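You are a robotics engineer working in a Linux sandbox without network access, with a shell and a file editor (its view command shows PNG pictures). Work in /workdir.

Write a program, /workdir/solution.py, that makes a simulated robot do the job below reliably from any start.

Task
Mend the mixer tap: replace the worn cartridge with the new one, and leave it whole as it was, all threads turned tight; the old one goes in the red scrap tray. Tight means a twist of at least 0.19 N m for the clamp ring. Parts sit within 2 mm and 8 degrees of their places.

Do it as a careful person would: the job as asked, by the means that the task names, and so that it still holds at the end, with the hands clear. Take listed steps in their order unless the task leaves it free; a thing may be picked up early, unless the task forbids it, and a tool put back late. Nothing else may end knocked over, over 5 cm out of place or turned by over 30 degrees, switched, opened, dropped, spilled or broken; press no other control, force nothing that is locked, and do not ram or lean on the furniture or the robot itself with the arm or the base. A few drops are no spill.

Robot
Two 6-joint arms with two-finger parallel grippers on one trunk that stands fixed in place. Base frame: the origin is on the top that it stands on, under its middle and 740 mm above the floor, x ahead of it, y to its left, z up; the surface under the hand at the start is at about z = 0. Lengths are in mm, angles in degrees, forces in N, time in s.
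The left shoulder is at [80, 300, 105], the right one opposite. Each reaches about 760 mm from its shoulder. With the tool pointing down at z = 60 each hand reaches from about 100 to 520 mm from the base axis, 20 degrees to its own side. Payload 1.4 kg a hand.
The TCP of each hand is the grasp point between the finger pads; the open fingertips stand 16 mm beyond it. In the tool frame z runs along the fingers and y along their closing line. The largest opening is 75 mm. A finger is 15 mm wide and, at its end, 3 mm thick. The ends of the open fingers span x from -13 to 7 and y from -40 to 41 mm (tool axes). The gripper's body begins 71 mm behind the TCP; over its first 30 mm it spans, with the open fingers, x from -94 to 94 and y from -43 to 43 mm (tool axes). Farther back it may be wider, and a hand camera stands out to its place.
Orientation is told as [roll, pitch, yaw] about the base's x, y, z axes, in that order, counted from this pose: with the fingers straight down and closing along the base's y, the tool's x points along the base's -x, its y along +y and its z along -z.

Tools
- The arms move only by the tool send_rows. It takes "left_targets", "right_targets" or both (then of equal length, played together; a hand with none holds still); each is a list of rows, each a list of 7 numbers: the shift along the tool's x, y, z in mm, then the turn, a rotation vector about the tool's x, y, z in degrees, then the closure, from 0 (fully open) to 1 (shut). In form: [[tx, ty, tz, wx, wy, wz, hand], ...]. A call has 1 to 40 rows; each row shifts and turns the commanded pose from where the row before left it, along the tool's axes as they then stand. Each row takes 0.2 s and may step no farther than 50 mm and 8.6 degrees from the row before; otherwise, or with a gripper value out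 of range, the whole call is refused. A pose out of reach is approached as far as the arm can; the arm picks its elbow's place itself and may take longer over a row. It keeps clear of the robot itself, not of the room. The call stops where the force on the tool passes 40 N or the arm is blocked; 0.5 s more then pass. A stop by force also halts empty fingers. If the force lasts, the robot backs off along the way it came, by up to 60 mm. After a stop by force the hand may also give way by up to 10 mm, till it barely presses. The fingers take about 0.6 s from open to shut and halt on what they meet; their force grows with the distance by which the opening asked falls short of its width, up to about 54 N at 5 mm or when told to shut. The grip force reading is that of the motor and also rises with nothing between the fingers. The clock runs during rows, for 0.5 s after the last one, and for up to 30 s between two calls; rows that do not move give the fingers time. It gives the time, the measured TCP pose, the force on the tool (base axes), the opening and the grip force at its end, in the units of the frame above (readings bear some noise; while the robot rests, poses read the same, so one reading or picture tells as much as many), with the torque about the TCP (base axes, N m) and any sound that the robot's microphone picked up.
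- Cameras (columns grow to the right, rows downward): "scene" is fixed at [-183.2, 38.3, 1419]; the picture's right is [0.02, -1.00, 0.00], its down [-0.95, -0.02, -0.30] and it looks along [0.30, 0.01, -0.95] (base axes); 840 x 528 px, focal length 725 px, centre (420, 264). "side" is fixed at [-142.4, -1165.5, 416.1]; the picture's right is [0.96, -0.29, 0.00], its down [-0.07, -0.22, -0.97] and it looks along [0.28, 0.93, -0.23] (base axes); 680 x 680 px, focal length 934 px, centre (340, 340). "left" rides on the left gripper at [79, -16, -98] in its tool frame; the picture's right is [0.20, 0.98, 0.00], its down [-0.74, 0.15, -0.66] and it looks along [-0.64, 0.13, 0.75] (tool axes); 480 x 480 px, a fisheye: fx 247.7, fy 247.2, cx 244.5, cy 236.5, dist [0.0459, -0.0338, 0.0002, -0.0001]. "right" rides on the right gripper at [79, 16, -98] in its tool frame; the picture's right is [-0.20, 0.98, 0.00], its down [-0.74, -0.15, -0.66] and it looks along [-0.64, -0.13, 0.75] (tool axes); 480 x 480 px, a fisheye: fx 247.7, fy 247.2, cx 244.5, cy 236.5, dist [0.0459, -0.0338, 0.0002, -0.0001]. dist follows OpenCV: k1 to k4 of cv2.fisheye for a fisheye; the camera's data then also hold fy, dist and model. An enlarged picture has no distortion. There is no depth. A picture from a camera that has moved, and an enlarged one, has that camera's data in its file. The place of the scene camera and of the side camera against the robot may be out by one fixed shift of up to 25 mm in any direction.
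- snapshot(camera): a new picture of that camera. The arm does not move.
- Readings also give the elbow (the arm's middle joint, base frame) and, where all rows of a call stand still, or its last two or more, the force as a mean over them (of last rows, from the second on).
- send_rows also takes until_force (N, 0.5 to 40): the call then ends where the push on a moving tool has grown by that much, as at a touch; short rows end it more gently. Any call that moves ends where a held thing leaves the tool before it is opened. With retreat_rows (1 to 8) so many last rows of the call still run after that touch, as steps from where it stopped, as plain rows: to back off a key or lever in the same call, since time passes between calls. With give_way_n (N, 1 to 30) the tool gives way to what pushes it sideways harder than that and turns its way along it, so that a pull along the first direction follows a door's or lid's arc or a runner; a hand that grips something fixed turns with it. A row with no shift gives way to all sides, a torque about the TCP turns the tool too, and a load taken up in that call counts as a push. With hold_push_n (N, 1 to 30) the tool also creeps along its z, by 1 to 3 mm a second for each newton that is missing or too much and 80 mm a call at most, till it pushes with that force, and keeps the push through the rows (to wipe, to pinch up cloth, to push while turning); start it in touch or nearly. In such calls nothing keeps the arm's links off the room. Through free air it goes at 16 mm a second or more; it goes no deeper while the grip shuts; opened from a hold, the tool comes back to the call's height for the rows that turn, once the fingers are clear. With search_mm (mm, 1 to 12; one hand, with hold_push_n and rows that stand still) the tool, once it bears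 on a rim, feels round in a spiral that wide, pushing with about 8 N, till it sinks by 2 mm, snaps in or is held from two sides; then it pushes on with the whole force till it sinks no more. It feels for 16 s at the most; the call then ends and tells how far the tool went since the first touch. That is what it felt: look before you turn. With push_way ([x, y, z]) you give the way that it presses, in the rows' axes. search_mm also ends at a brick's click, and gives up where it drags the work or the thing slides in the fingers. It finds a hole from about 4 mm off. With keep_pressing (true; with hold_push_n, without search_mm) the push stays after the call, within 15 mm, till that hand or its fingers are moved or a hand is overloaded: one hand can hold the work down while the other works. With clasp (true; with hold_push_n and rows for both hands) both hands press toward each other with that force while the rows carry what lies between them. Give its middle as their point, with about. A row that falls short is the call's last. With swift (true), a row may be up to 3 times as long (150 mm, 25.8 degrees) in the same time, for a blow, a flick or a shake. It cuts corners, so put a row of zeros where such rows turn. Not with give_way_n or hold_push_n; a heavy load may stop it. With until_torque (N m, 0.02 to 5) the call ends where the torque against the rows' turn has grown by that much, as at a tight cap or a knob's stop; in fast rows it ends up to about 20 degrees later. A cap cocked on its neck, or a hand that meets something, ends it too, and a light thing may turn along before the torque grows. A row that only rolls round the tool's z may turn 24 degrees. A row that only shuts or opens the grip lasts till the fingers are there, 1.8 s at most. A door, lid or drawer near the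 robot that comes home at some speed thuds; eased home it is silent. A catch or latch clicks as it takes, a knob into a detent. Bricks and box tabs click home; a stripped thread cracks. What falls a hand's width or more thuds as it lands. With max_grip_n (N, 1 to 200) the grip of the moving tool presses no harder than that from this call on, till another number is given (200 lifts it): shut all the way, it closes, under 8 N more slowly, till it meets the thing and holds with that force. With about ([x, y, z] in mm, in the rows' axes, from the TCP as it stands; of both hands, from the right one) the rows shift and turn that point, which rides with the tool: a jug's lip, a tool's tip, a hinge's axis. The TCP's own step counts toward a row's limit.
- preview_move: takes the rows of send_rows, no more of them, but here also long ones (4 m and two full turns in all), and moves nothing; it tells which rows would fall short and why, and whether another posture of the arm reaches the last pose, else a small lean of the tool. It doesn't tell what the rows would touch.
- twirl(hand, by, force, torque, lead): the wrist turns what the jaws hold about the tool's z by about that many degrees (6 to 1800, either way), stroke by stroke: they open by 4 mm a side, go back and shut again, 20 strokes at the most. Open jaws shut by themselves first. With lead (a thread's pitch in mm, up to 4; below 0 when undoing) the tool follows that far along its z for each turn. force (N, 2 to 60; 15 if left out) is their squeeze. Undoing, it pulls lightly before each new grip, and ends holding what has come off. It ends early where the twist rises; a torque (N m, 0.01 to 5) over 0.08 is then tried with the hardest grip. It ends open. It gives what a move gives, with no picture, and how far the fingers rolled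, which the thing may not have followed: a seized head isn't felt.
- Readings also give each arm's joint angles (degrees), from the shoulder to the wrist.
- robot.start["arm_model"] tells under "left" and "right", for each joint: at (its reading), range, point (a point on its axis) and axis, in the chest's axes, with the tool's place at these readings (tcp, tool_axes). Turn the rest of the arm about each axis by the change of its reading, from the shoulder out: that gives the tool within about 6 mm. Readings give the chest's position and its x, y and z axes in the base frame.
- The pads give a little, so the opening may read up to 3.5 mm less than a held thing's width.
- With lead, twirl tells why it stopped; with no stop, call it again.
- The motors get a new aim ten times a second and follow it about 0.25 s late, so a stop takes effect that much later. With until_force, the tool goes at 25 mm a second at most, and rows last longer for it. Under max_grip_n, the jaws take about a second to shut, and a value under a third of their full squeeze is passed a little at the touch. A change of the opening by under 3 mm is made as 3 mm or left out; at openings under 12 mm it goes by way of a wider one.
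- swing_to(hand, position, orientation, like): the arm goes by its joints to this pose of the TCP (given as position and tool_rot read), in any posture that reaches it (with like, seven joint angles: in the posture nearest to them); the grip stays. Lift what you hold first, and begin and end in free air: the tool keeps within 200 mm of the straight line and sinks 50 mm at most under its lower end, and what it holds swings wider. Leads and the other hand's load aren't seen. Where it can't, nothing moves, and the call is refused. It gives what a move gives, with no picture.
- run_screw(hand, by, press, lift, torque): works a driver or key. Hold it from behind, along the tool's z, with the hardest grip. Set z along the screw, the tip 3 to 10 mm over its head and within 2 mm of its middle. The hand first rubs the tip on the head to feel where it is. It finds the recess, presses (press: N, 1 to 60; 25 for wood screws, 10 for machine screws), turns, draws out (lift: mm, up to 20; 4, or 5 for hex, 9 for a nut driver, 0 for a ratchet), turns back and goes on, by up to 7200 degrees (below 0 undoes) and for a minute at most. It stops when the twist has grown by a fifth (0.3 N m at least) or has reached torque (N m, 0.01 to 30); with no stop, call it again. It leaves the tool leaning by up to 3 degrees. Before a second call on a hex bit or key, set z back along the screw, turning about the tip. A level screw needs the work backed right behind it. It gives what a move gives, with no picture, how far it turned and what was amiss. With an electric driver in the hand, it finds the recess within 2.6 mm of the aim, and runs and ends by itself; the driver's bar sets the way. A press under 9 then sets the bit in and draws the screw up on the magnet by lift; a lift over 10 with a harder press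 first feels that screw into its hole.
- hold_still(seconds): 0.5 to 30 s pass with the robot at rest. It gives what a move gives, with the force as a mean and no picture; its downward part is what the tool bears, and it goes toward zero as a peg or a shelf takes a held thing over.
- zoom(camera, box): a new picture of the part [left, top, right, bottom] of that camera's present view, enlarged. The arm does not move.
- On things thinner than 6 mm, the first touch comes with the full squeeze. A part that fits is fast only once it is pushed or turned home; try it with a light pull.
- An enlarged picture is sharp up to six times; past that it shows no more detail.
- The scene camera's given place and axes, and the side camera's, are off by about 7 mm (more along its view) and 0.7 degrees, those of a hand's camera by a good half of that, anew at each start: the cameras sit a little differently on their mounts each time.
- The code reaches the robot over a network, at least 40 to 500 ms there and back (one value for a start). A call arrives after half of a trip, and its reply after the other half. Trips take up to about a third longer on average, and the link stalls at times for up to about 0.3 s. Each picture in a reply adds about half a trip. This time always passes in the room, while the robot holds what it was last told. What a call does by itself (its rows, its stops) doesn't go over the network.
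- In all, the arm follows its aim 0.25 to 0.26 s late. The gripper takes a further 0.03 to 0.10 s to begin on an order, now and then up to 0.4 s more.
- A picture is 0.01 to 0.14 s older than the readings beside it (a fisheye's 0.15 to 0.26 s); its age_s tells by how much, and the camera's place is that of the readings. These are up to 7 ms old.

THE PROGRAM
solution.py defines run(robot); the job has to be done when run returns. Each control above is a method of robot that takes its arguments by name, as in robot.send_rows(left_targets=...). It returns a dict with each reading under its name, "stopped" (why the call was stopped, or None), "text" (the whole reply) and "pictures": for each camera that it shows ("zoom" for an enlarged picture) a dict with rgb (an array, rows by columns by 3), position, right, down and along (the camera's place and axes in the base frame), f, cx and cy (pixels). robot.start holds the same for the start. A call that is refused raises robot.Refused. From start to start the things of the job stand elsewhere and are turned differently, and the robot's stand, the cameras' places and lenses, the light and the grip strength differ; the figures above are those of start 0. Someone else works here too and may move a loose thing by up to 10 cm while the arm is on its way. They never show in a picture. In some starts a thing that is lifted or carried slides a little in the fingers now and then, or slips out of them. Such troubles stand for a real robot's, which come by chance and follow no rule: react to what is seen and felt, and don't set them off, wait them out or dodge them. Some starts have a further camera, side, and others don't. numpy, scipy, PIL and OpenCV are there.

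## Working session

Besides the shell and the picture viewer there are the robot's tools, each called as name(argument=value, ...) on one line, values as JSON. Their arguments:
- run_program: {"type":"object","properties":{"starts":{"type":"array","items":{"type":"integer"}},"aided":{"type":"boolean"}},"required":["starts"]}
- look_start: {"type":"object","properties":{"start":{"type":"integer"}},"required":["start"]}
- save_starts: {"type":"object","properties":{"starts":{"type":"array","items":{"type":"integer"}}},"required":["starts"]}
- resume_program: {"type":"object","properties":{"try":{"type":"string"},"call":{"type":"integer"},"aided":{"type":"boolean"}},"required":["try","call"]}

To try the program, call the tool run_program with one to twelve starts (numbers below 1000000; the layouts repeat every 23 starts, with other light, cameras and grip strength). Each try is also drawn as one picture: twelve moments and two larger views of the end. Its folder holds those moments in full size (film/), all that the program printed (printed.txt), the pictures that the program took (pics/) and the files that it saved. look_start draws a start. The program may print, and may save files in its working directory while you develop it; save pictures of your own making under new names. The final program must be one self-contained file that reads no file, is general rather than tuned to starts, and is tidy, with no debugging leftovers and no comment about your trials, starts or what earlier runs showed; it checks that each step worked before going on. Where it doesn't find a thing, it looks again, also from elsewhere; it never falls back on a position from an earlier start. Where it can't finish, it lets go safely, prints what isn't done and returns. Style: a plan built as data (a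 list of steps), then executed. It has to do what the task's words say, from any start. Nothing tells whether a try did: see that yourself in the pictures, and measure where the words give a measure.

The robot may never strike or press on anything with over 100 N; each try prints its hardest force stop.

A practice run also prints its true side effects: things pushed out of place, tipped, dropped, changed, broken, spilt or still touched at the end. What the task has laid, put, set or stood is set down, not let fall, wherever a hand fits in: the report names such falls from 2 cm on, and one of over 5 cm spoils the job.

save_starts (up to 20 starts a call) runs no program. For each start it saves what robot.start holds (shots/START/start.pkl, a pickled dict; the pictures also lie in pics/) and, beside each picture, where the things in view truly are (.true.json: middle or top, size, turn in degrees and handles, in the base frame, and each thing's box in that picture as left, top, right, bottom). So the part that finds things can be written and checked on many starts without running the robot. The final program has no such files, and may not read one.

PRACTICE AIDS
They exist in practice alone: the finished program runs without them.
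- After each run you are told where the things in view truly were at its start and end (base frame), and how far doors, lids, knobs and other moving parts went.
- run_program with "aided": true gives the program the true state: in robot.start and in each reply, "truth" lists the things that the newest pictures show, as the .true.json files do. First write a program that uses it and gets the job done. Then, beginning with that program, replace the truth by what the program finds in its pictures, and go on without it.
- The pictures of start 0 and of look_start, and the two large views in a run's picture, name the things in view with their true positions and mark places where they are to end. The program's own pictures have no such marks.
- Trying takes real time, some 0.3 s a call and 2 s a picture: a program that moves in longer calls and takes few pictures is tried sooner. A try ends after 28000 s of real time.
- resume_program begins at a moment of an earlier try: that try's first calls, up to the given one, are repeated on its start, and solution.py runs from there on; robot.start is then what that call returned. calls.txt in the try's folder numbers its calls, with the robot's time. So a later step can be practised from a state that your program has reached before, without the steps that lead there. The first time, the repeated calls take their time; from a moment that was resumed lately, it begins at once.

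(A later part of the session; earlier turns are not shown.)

run_program(starts=[460,461,462,463,464,465,466,467,468,469,470,471])

```text
start 460: the program ran to its end; ended at 1037 s after 534 calls; force stops 0; side effects: none; picture: runs/050_start460/film.png
truly, at the start (base frame, mm): mixer tap body middle [343.0, -104.0, 58.0], turned -99.0 degrees; new cartridge middle [141.0, -197.0, 30.0], turned 145.0 degrees; dome cover middle [370.0, -108.0, 113.0], turned -99.0 degrees; tap lever middle [343.0, -104.0, 146.0], turned -99.0 degrees; scrap top [331.0, -265.0, 12.0], turned 91.0 degrees; red scrap tray middle [331.0, -265.0, 22.0], turned 91.0 degrees; mixer tap board middle [330.0, -120.0, 12.0], turned -90.0 degrees; mixer tap leaflet middle [639.0, 257.0, 133.0], turned -90.0 degrees; green t-shirt middle [361.0, -602.0, 32.0], its own corners (two of the hem, then the upper outer ends) [[365.0, -681.0, 1.0], [357.0, -609.0, 1.0], [459.0, -553.0, 1.0], [284.0, -657.0, 1.0]], the middle of its top edge [383.0, -518.0, 5.0], 20% lying open; water purifier board middle [310.0, -30.0, -168.0], turned -90.0 degrees
truly, at the end (base frame, mm): mixer tap body middle [343.0, -104.0, 58.0], turned -99.0 degrees; new cartridge middle [370.0, -108.0, 116.0], turned -99.0 degrees; dome cover middle [370.0, -108.0, 113.0], turned -99.0 degrees; tap lever middle [343.0, -104.0, 146.0], turned -99.0 degrees; worn cartridge middle [336.0, -264.0, 42.0], turned -89.0 degrees; scrap top [333.0, -265.0, 12.0], turned 91.0 degrees; mixer tap leaflet middle [639.0, 257.0, 133.0], turned -90.0 degrees; green t-shirt middle [361.0, -602.0, 32.0], its own corners (two of the hem, then the upper outer ends) [[365.0, -681.0, 1.0], [357.0, -609.0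, 1.0], [459.0, -553.0, 1.0], [284.0, -657.0, 1.0]], the middle of its top edge [383.0, -518.0, 5.0], 20% lying open; mixer tap board middle [330.0, -120.0, 12.0], turned -90.0 degrees; water purifier board middle [310.0, -30.0, -168.0], turned -90.0 degrees
truly, parts that move: fold-out airer turns from 0 (shut) to 90 (open) degrees: 0 at the start, 0 to 0 on the way, 0 at the end
The tap is mended and the worn cartridge is in the scrap tray.

start 461: the program ran to its end; ended at 900 s after 529 calls; force stops 0; side effects: none; picture: runs/050_start461/film.png
truly, at the start (base frame, mm): mixer tap body middle [288.0, -99.0, 58.0], turned -113.0 degrees; new cartridge middle [250.0, -369.0, 38.0], turned 150.0 degrees; dome cover middle [313.0, -110.0, 113.0], turned -113.0 degrees; tap lever middle [288.0, -99.0, 146.0], turned -113.0 degrees; scrap top [332.0, -273.0, 12.0], turned 170.0 degrees; red scrap tray middle [332.0, -273.0, 22.0], turned 170.0 degrees; mixer tap board middle [337.0, -162.0, 12.0], turned -90.0 degrees; mixer tap leaflet middle [613.0, 204.0, 133.0], turned -92.0 degrees; green t-shirt middle [361.0, -652.0, 32.0], its own corners (two of the hem, then the upper outer ends) [[365.0, -731.0, 1.0], [357.0, -659.0, 1.0], [459.0, -603.0, 1.0], [284.0, -707.0, 1.0]], the middle of its top edge [383.0, -568.0, 5.0], 20% lying open
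truly, at the end (base frame, mm): mixer tap body middle [289.0, -100.0, 58.0], turned -113.0 degrees; new cartridge middle [314.0, -110.0, 116.0], turned -113.0 degrees; dome cover middle [314.0, -110.0, 113.0], turned -112.0 degrees; tap lever middle [289.0, -100.0, 146.0], turned -113.0 degrees; worn cartridge middle [337.0, -273.0, 42.0], turned -175.0 degrees; scrap top [333.0, -273.0, 12.0], turned 170.0 degrees; mixer tap leaflet middle [613.0, 204.0, 133.0], turned -92.0 degrees; green t-shirt middle [361.0, -652.0, 32.0], its own corners (two of the hem, then the upper outer ends) [[365.0, -731.0, 1.0], [357.0, -659.0, 1.0], [459.0, -603.0, 1.0], [284.0, -707.0, 1.0]], the middle of its top edge [383.0, -568.0, 5.0], 20% lying open
The tap is mended and the worn cartridge is in the scrap tray.

start 462: the program ran to its end; ended at 916 s after 519 calls; force stops 0; side effects: none; picture: runs/050_start462/film.png
truly, at the start (base frame, mm): mixer tap body middle [238.0, -155.0, 58.0], turned -96.0 degrees; new cartridge middle [379.0, -219.0, 38.0], turned -122.0 degrees; dome cover middle [265.0, -158.0, 113.0], turned -96.0 degrees; tap lever middle [238.0, -155.0, 146.0], turned -96.0 degrees; scrap top [343.0, -403.0, 12.0], turned -94.0 degrees; red scrap tray middle [343.0, -403.0, 22.0], turned -94.0 degrees; mixer tap board middle [316.0, -206.0, 12.0], turned -94.0 degrees; mixer tap leaflet middle [636.0, 152.0, 133.0], turned -91.0 degrees; green t-shirt middle [361.0, -702.0, 32.0], its own corners (two of the hem, then the upper outer ends) [[365.0, -781.0, 1.0], [357.0, -709.0, 1.0], [459.0, -653.0, 1.0], [284.0, -757.0, 1.0]], the middle of its top edge [383.0, -618.0, 5.0], 20% lying open
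truly, at the end (base frame, mm): mixer tap body middle [239.0, -154.0, 58.0], turned -97.0 degrees; new cartridge middle [266.0, -157.0, 116.0], turned -97.0 degrees; dome cover middle [266.0, -157.0, 113.0], turned -97.0 degrees; tap lever middle [239.0, -154.0, 146.0], turned -97.0 degrees; worn cartridge middle [348.0, -405.0, 42.0], turned -108.0 degrees; scrap top [345.0, -404.0, 12.0], turned -94.0 degrees; mixer tap leaflet middle [636.0, 152.0, 133.0], turned -91.0 degrees; green t-shirt middle [361.0, -702.0, 32.0], its own corners (two of the hem, then the upper outer ends) [[365.0, -781.0, 1.0], [357.0, -709.0, 1.0], [459.0, -653.0, 1.0], [284.0, -757.0, 1.0]], the middle of its top edge [383.0, -618.0, 5.0], 20% lying open; red scrap tray middle [345.0, -404.0, 22.0], turned -94.0 degrees
The tap is mended and the worn cartridge is in the scrap tray.

start 463: the program ran to its end; ended at 886 s after 513 calls; force stops 0; side effects: none; picture: runs/050_start463/film.png
truly, at the start (base frame, mm): mixer tap body middle [234.0, -146.0, 58.0], turned -60.0 degrees; new cartridge middle [260.0, -344.0, 38.0], turned 84.0 degrees; dome cover middle [257.0, -132.0, 113.0], turned -60.0 degrees; tap lever middle [234.0, -146.0, 146.0], turned -60.0 degrees; scrap top [371.0, -378.0, 12.0], turned -83.0 degrees; red scrap tray middle [371.0, -378.0, 22.0], turned -83.0 degrees; mixer tap board middle [309.0, -189.0, 12.0], turned -83.0 degrees; mixer tap leaflet middle [607.0, 167.0, 133.0], turned -89.0 degrees; green t-shirt middle [361.0, -702.0, 32.0], its own corners (two of the hem, then the upper outer ends) [[365.0, -781.0, 1.0], [357.0, -709.0, 1.0], [459.0, -653.0, 1.0], [284.0, -757.0, 1.0]], the middle of its top edge [383.0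, -618.0, 5.0], 20% lying open
truly, at the end (base frame, mm): mixer tap body middle [235.0, -146.0, 58.0], turned -60.0 degrees; new cartridge middle [258.0, -132.0, 116.0], turned 120.0 degrees; dome cover middle [258.0, -132.0, 113.0], turned -59.0 degrees; tap lever middle [235.0, -146.0, 146.0], turned -60.0 degrees; worn cartridge middle [375.0, -380.0, 42.0], turned -98.0 degrees; scrap top [371.0, -378.0, 12.0], turned -83.0 degrees; mixer tap leaflet middle [607.0, 167.0, 133.0], turned -89.0 degrees; green t-shirt middle [361.0, -702.0, 32.0], its own corners (two of the hem, then the upper outer ends) [[365.0, -781.0, 1.0], [357.0, -709.0, 1.0], [459.0, -653.0, 1.0], [284.0, -757.0, 1.0]], the middle of its top edge [383.0, -618.0, 5.0], 20% lying open
The tap is mended and the worn cartridge is in the scrap tray.

start 464: the program ran to its end; ended at 893 s after 524 calls; force stops 0; side effects: none; picture: runs/050_start464/film.png
truly, at the start (base frame, mm): mixer tap body middle [293.0, -97.0, 58.0], turned -95.0 degrees; new cartridge middle [155.0, -119.0, 30.0], turned -138.0 degrees; dome cover middle [320.0, -100.0, 113.0], turned -95.0 degrees; tap lever middle [293.0, -97.0, 146.0], turned -95.0 degrees; scrap top [322.0, -288.0, 12.0], turned 48.0 degrees; red scrap tray middle [322.0, -288.0, 22.0], turned 48.0 degrees; mixer tap board middle [338.0, -143.0, 12.0], turned -90.0 degrees; mixer tap leaflet middle [624.0, 261.0, 133.0], turned -92.0 degrees; green t-shirt middle [361.0, -602.0, 32.0], its own corners (two of the hem, then the upper outer ends) [[365.0, -681.0, 1.0], [357.0, -609.0, 1.0], [459.0, -553.0, 1.0], [284.0, -657.0, 1.0]], the middle of its top edge [383.0, -518.0, 5.0], 20% lying open
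truly, at the end (base frame, mm): mixer tap body middle [294.0, -96.0, 58.0], turned -95.0 degrees; new cartridge middle [322.0, -99.0, 116.0], turned -95.0 degrees; dome cover middle [322.0, -99.0, 113.0], turned -95.0 degrees; tap lever middle [294.0, -97.0, 146.0], turned -95.0 degrees; worn cartridge middle [328.0, -288.0, 42.0], turned -87.0 degrees; scrap top [324.0, -288.0, 12.0], turned 48.0 degrees; mixer tap leaflet middle [624.0, 261.0, 133.0], turned -92.0 degrees; green t-shirt middle [361.0, -602.0, 32.0], its own corners (two of the hem, then the upper outer ends) [[365.0, -681.0, 1.0], [357.0, -609.0, 1.0], [459.0, -553.0, 1.0], [284.0, -657.0, 1.0]], the middle of its top edge [383.0, -518.0, 5.0], 20% lying open
truly, parts that move: fold-out airer turns from 0 (shut) to 90 (open) degrees: 0 at the start, 0 to 0 on the way, 0 at the end
The tap is mended and the worn cartridge is in the scrap tray.

start 465: the program ran to its end; ended at 1006 s after 526 calls; force stops 0; side effects: none; picture: runs/050_start465/film.png
truly, at the start (base frame, mm): mixer tap body middle [334.0, 290.0, 58.0], turned -85.0 degrees; new cartridge middle [183.0, 144.0, 38.0], turned -45.0 degrees; dome cover middle [361.0, 292.0, 113.0], turned -85.0 degrees; tap lever middle [334.0, 290.0, 146.0], turned -85.0 degrees; scrap top [226.0, 26.0, 12.0], turned -144.0 degrees; green t-shirt middle [361.0, -302.0, 32.0], its own corners (two of the hem, then the upper outer ends) [[365.0, -381.0, 1.0], [357.0, -309.0, 1.0], [459.0, -253.0, 1.0], [284.0, -357.0, 1.0]], the middle of its top edge [383.0, -218.0, 5.0], 20% lying open; mixer tap board middle [302.0, 220.0, 12.0], turned -92.0 degrees; red scrap tray middle [226.0, 26.0, 22.0], turned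 -144.0 degrees; mixer tap leaflet middle [638.0, 563.0, 133.0], turned -86.0 degrees
truly, at the end (base frame, mm): mixer tap body middle [335.0, 290.0, 58.0], turned -86.0 degrees; new cartridge middle [363.0, 292.0, 116.0], turned 94.0 degrees; dome cover middle [363.0, 292.0, 113.0], turned -100.0 degrees; tap lever middle [335.0, 290.0, 146.0], turned -86.0 degrees; worn cartridge middle [227.0, 21.0, 42.0], turned -144.0 degrees; scrap top [226.0, 26.0, 12.0], turned -144.0 degrees; green t-shirt middle [361.0, -302.0, 32.0], its own corners (two of the hem, then the upper outer ends) [[365.0, -381.0, 1.0], [357.0, -309.0, 1.0], [459.0, -253.0, 1.0], [284.0, -357.0, 1.0]], the middle of its top edge [383.0, -218.0, 5.0], 20% lying open; red scrap tray middle [226.0, 26.0, 22.0], turned -144.0 degrees
truly, parts that move: fold-out airer turns from 0 (shut) to 90 (open) degrees: 0 at the start, 0 to 0 on the way, 0 at the end
The tap is mended and the worn cartridge is in the scrap tray.

start 466: the program ran to its end; ended at 939 s after 523 calls; force stops 0; side effects: none; picture: runs/050_start466/film.png
truly, at the start (base frame, mm): mixer tap body middle [277.0, -82.0, 58.0], turned -92.0 degrees; new cartridge middle [283.0, -274.0, 38.0], turned 109.0 degrees; dome cover middle [305.0, -83.0, 113.0], turned -92.0 degrees; tap lever middle [277.0, -82.0, 146.0], turned -92.0 degrees; scrap top [368.0, -332.0, 12.0], turned -89.0 degrees; red scrap tray middle [368.0, -332.0, 22.0], turned -89.0 degrees; mixer tap board middle [324.0, -137.0, 12.0], turned -89.0 degrees; mixer tap leaflet middle [626.0, 265.0, 133.0], turned -89.0 degrees; green t-shirt middle [361.0, -602.0, 32.0], its own corners (two of the hem, then the upper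 outer ends) [[365.0, -681.0, 1.0], [357.0, -609.0, 1.0], [459.0, -553.0, 1.0], [284.0, -657.0, 1.0]], the middle of its top edge [383.0, -518.0, 5.0], 20% lying open; water purifier board middle [310.0, -30.0, -168.0], turned -90.0 degrees; cotton buds box middle [205.0, 228.0, -276.0], turned 90.0 degrees
truly, at the end (base frame, mm): mixer tap body middle [278.0, -81.0, 58.0], turned -92.0 degrees; new cartridge middle [306.0, -82.0, 116.0], turned 88.0 degrees; dome cover middle [306.0, -82.0, 113.0], turned -92.0 degrees; tap lever middle [278.0, -81.0, 146.0], turned -92.0 degrees; worn cartridge middle [375.0, -332.0, 42.0], turned -103.0 degrees; scrap top [371.0, -332.0, 12.0], turned -89.0 degrees; mixer tap leaflet middle [626.0, 265.0, 133.0], turned -89.0 degrees; green t-shirt middle [361.0, -602.0, 32.0], its own corners (two of the hem, then the upper outer ends) [[365.0, -681.0, 1.0], [357.0, -609.0, 1.0], [459.0, -553.0, 1.0], [284.0, -657.0, 1.0]], the middle of its top edge [383.0, -518.0, 5.0], 20% lying open; cotton buds box middle [205.0, 228.0, -276.0], turned 90.0 degrees; water purifier board middle [310.0, -30.0, -168.0], turned -90.0 degrees
truly, parts that move: fold-out airer turns from 0 (shut) to 90 (open) degrees: 0 at the start, 0 to 0 on the way, 0 at the end
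The tap is mended and the worn cartridge is in the scrap tray.

start 467: the program ran to its end; ended at 930 s after 513 calls; force stops 0; side effects: none; picture: runs/050_start467/film.png
truly, at the start (base frame, mm): mixer tap body middle [322.0, -148.0, 58.0], turned -92.0 degrees; new cartridge middle [249.0, -277.0, 38.0], turned 145.0 degrees; dome cover middle [350.0, -149.0, 113.0], turned -92.0 degrees; tap lever middle [322.0, -148.0, 146.0], turned -92.0 degrees; scrap top [349.0, -368.0, 12.0], turned -87.0 degrees; red scrap tray middle [349.0, -368.0, 22.0], turned -87.0 degrees; mixer tap board middle [298.0, -175.0, 12.0], turned -87.0 degrees; mixer tap leaflet middle [634.0, 157.0, 133.0], turned -89.0 degrees; green t-shirt middle [361.0, -702.0, 32.0], its own corners (two of the hem, then the upper outer ends) [[365.0, -781.0, 1.0], [357.0, -709.0, 1.0], [459.0, -653.0, 1.0], [284.0, -757.0, 1.0]], the middle of its top edge [383.0, -618.0, 5.0], 20% lying open
truly, at the end (base frame, mm): mixer tap body middle [324.0, -148.0, 58.0], turned -92.0 degrees; new cartridge middle [351.0, -149.0, 116.0], turned 88.0 degrees; dome cover middle [351.0, -149.0, 113.0], turned -92.0 degrees; tap lever middle [324.0, -148.0, 146.0], turned -93.0 degrees; worn cartridge middle [355.0, -372.0, 42.0], turned -102.0 degrees; scrap top [351.0, -368.0, 12.0], turned -87.0 degrees; mixer tap leaflet middle [634.0, 157.0, 133.0], turned -89.0 degrees; green t-shirt middle [361.0, -702.0, 32.0], its own corners (two of the hem, then the upper outer ends) [[365.0, -781.0, 1.0], [357.0, -709.0, 1.0], [459.0, -653.0, 1.0], [284.0, -757.0, 1.0]], the middle of its top edge [383.0, -618.0, 5.0], 20% lying open
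The tap is mended and the worn cartridge is in the scrap tray.

start 468: the program ran to its end; ended at 1011 s after 542 calls; force stops 0; side effects: none; picture: runs/050_start468/film.png
truly, at the start (base frame, mm): mixer tap body middle [293.0, -163.0, 58.0], turned -86.0 degrees; new cartridge middle [262.0, -312.0, 38.0], turned 149.0 degrees; dome cover middle [321.0, -161.0, 113.0], turned -86.0 degrees; tap lever middle [293.0, -163.0, 146.0], turned -86.0 degrees; scrap top [370.0, -344.0, 12.0], turned -87.0 degrees; red scrap tray middle [370.0, -344.0, 22.0], turned -87.0 degrees; mixer tap board middle [321.0, -151.0, 12.0], turned -87.0 degrees; mixer tap leaflet middle [612.0, 267.0, 133.0], turned -88.0 degrees; green t-shirt middle [361.0, -602.0, 32.0], its own corners (two of the hem, then the upper outer ends) [[365.0, -681.0, 1.0], [357.0, -609.0, 1.0], [459.0, -553.0, 1.0], [284.0, -657.0, 1.0]], the middle of its top edge [383.0, -518.0, 5.0], 20% lying open
truly, at the end (base frame, mm): mixer tap body middle [295.0, -163.0, 58.0], turned -86.0 degrees; new cartridge middle [322.0, -161.0, 116.0], turned 94.0 degrees; dome cover middle [322.0, -161.0, 113.0], turned -87.0 degrees; tap lever middle [295.0, -164.0, 146.0], turned -85.0 degrees; worn cartridge middle [373.0, -345.0, 42.0], turned -102.0 degrees; scrap top [371.0, -344.0, 12.0], turned -87.0 degrees; mixer tap leaflet middle [612.0, 267.0, 133.0], turned -88.0 degrees; green t-shirt middle [361.0, -602.0, 32.0], its own corners (two of the hem, then the upper outer ends) [[365.0, -681.0, 1.0], [357.0, -609.0, 1.0], [459.0, -553.0, 1.0], [284.0, -657.0, 1.0]], the middle of its top edge [383.0, -518.0, 5.0], 20% lying open
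The tap is mended and the worn cartridge is in the scrap tray.

start 469: the program ran to its end; ended at 1070 s after 556 calls; force stops 0; side effects: none; picture: runs/050_start469/film.png
truly, at the start (base frame, mm): mixer tap body middle [286.0, -169.0, 58.0], turned -54.0 degrees; new cartridge middle [231.0, -398.0, 38.0], turned 27.0 degrees; dome cover middle [308.0, -152.0, 113.0], turned -54.0 degrees; tap lever middle [286.0, -169.0, 146.0], turned -54.0 degrees; scrap top [334.0, -408.0, 12.0], turned -91.0 degrees; red scrap tray middle [334.0, -408.0, 22.0], turned -91.0 degrees; mixer tap board middle [299.0, -212.0, 12.0], turned -91.0 degrees; mixer tap leaflet middle [650.0, 159.0, 133.0], turned -93.0 degrees; green t-shirt middle [361.0, -702.0, 32.0], its own corners (two of the hem, then the upper outer ends) [[365.0, -781.0, 1.0], [357.0, -709.0, 1.0], [459.0, -653.0, 1.0], [284.0, -757.0, 1.0]], the middle of its top edge [383.0, -618.0, 5.0], 20% lying open
truly, at the end (base frame, mm): mixer tap body middle [289.0, -168.0, 58.0], turned -54.0 degrees; new cartridge middle [311.0, -152.0, 116.0], turned 126.0 degrees; dome cover middle [311.0, -152.0, 113.0], turned -55.0 degrees; tap lever middle [289.0, -168.0, 146.0], turned -54.0 degrees; worn cartridge middle [339.0, -413.0, 42.0], turned -106.0 degrees; scrap top [336.0, -409.0, 12.0], turned -91.0 degrees; mixer tap leaflet middle [650.0, 159.0, 133.0], turned -93.0 degrees; green t-shirt middle [361.0, -702.0, 32.0], its own corners (two of the hem, then the upper outer ends) [[365.0, -781.0, 1.0], [357.0, -709.0, 1.0], [459.0, -653.0, 1.0], [284.0, -757.0, 1.0]], the middle of its top edge [383.0, -618.0, 5.0], 20% lying open; red scrap tray middle [336.0,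 -409.0, 22.0], turned -91.0 degrees
The tap is mended and the worn cartridge is in the scrap tray.

start 470: the program ran to its end; ended at 918 s after 506 calls; force stops 0; side effects: none; picture: runs/050_start470/film.png
truly, at the start (base frame, mm): mixer tap body middle [291.0, -182.0, 58.0], turned -56.0 degrees; new cartridge middle [226.0, -429.0, 38.0], turned 4.0 degrees; dome cover middle [314.0, -167.0, 113.0], turned -56.0 degrees; tap lever middle [291.0, -182.0, 146.0], turned -56.0 degrees; scrap top [352.0, -405.0, 12.0], turned -91.0 degrees; red scrap tray middle [352.0, -405.0, 22.0], turned -91.0 degrees; mixer tap board middle [314.0, -210.0, 12.0], turned -91.0 degrees; mixer tap leaflet middle [629.0, 159.0, 133.0], turned -95.0 degrees; green t-shirt middle [361.0, -702.0, 32.0], its own corners (two of the hem, then the upper outer ends) [[365.0, -781.0, 1.0], [357.0, -709.0, 1.0], [459.0, -653.0, 1.0], [284.0, -757.0, 1.0]], the middle of its top edge [383.0, -618.0, 5.0], 20% lying open
truly, at the end (base frame, mm): mixer tap body middle [293.0, -181.0, 58.0], turned -56.0 degrees; new cartridge middle [315.0, -166.0, 116.0], turned 124.0 degrees; dome cover middle [315.0, -166.0, 113.0], turned -56.0 degrees; tap lever middle [293.0, -182.0, 146.0], turned -56.0 degrees; worn cartridge middle [357.0, -408.0, 42.0], turned -105.0 degrees; scrap top [353.0, -405.0, 12.0], turned -91.0 degrees; mixer tap leaflet middle [629.0, 159.0, 133.0], turned -95.0 degrees; green t-shirt middle [361.0, -702.0, 32.0], its own corners (two of the hem, then the upper outer ends) [[365.0, -781.0, 1.0], [357.0, -709.0, 1.0], [459.0, -653.0, 1.0], [284.0, -757.0, 1.0]], the middle of its top edge [383.0, -618.0, 5.0], 20% lying open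; red scrap tray middle [353.0, -405.0, 22.0], turned -91.0 degrees
truly, parts that move: fold-out airer turns from 0 (shut) to 90 (open) degrees: 0 at the start, 0 to 0 on the way, 0 at the end
The tap is mended and the worn cartridge is in the scrap tray.

start 471: the program ran to its end; ended at 874 s after 511 calls; force stops 0; side effects: none; picture: runs/050_start471/film.png
truly, at the start (base frame, mm): mixer tap body middle [326.0, -168.0, 58.0], turned -35.0 degrees; new cartridge middle [454.0, -422.0, 38.0], turned 30.0 degrees; dome cover middle [342.0, -146.0, 113.0], turned -35.0 degrees; tap lever middle [326.0, -168.0, 146.0], turned -35.0 degrees; scrap top [482.0, -314.0, 12.0], turned -130.0 degrees; red scrap tray middle [482.0, -314.0, 22.0], turned -130.0 degrees; mixer tap leaflet middle [354.0, 371.0, 133.0], turned -48.0 degrees; mixer tap board middle [413.0, -180.0, 12.0], turned -46.0 degrees; green t-shirt middle [751.0, -453.0, 32.0], its own corners (two of the hem, then the upper outer ends) [[811.0, -506.0, 1.0], [754.0, -461.0, 1.0], [786.0, -349.0, 1.0], [736.0, -547.0, 1.0]], the middle of its top edge [708.0, -378.0, 5.0], 20% lying open
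truly, at the end (base frame, mm): mixer tap body middle [327.0, -168.0, 58.0], turned -35.0 degrees; new cartridge middle [343.0, -146.0, 116.0], turned 145.0 degrees; dome cover middle [343.0, -146.0, 113.0], turned -35.0 degrees; tap lever middle [327.0, -168.0, 146.0], turned -36.0 degrees; worn cartridge middle [488.0, -316.0, 42.0], turned -85.0 degrees; scrap top [483.0, -314.0, 12.0], turned -130.0 degrees; mixer tap leaflet middle [354.0, 371.0, 133.0], turned -48.0 degrees
The tap is mended and the worn cartridge is in the scrap tray.
```

View /workdir/runs/050_start469/film.png

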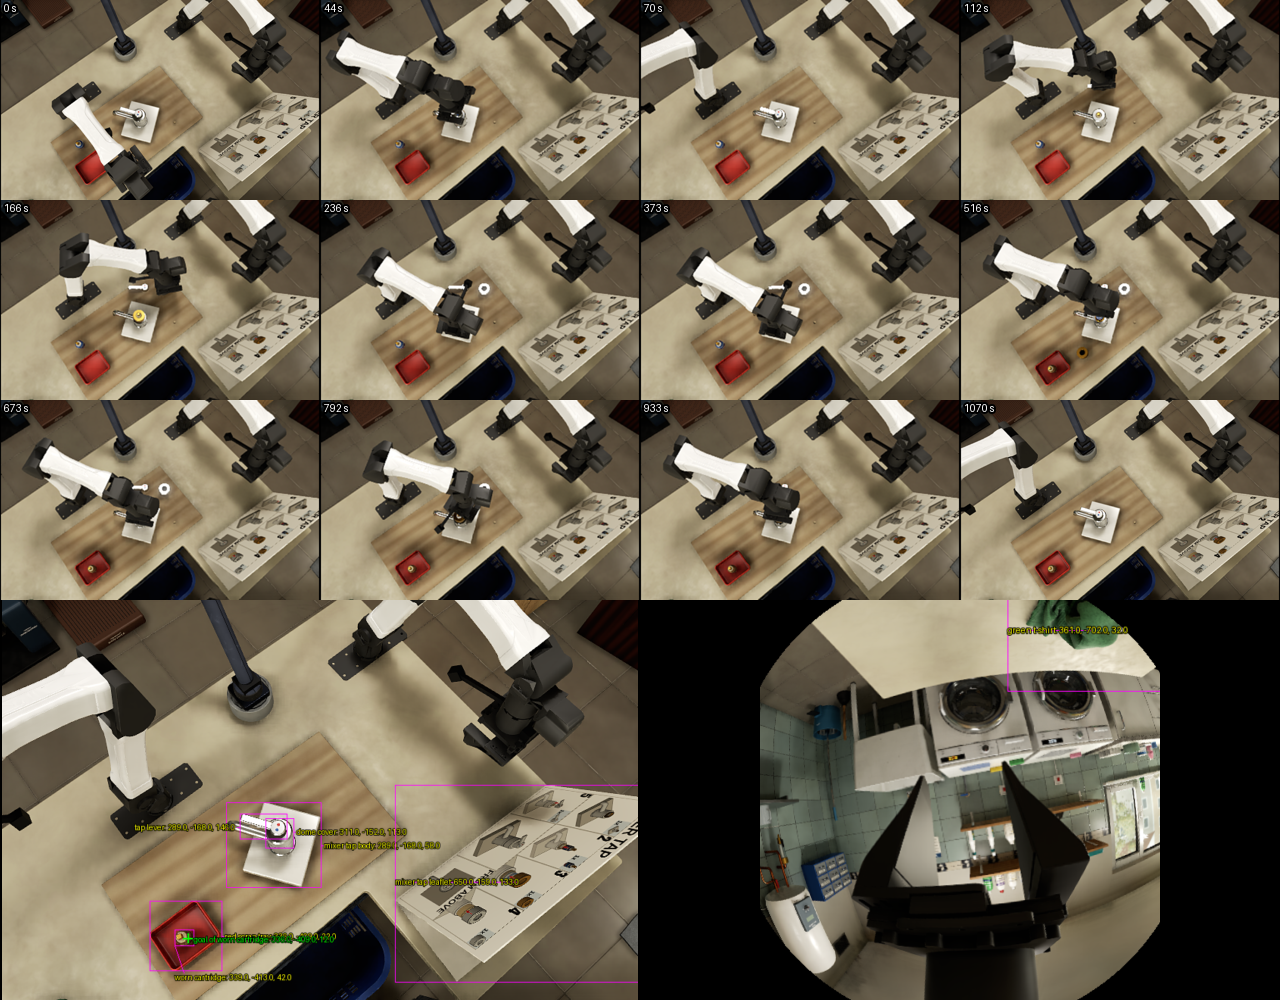

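```bash
cd /workdir && ls runs/050_start469 runs/050_start469/film | head -40; ls runs/050_start469/pics | wc -l; sed -n '1,3p;395,420p' runs/050_start469/calls.txt | cut -c1-260; cat dev/twists.py
```

```text
runs/050_start469:
calls.txt
film
film.png
pics
printed.txt
solution.py

runs/050_start469/film:
00_0s.png
01_44s.png
02_70s.png
03_112s.png
04_166s.png
05_236s.png
06_373s.png
07_516s.png
08_673s.png
09_792s.png
10_933s.png
11_1070s.png
394
1 0.2 s snapshot
2 13.2 s zoom
3 15.1 s send_rows
395 775.9 s send_rows
396 778.5 s send_rows
397 780.2 s send_rows
398 785.4 s send_rows
399 787.4 s send_rows
400 792.2 s send_rows
401 792.4 s snapshot
402 792.9 s zoom
403 795.8 s send_rows
404 797.4 s send_rows
405 802.1 s send_rows
406 804.1 s send_rows
407 808.9 s send_rows
408 809.1 s snapshot
409 809.6 s zoom
410 812.5 s send_rows
411 815.1 s send_rows
412 816.6 s send_rows
413 821.4 s send_rows
414 823.4 s send_rows
415 828.1 s send_rows
416 828.4 s snapshot
417 828.9 s zoom
418 831.8 s send_rows
419 834.3 s send_rows
420 836.9 s send_rows
import glob,re,os,sys
for lg in sorted(glob.glob('/workdir/runs/%s*/log.txt'%sys.argv[1])):
    t=open(lg).read(); 
    if '== 10' not in t: continue
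    sec=t[t.index('== 10'):].split('== 11')[0]
    tw=[float(m) for m in re.findall(r'twist yaw.*T \[\S+, \S+, (\S+)\]',sec)]
    un=t[t.index('== 5'):].split('== 6')[0].count('undone')
    ring=re.findall(r'TRUE \d+ clamp ring \[(.*)\]',t)[-1].split()
    print(os.path.basename(os.path.dirname(lg)),'undo',un,'do',sec.count('done up'),'n',len(tw),tw[-6:],'ringz',ring[2],'seated',[x[0].split()[2] for x in re.findall(r'seated \[ *(.*?)\] (\S+)',t)])
```

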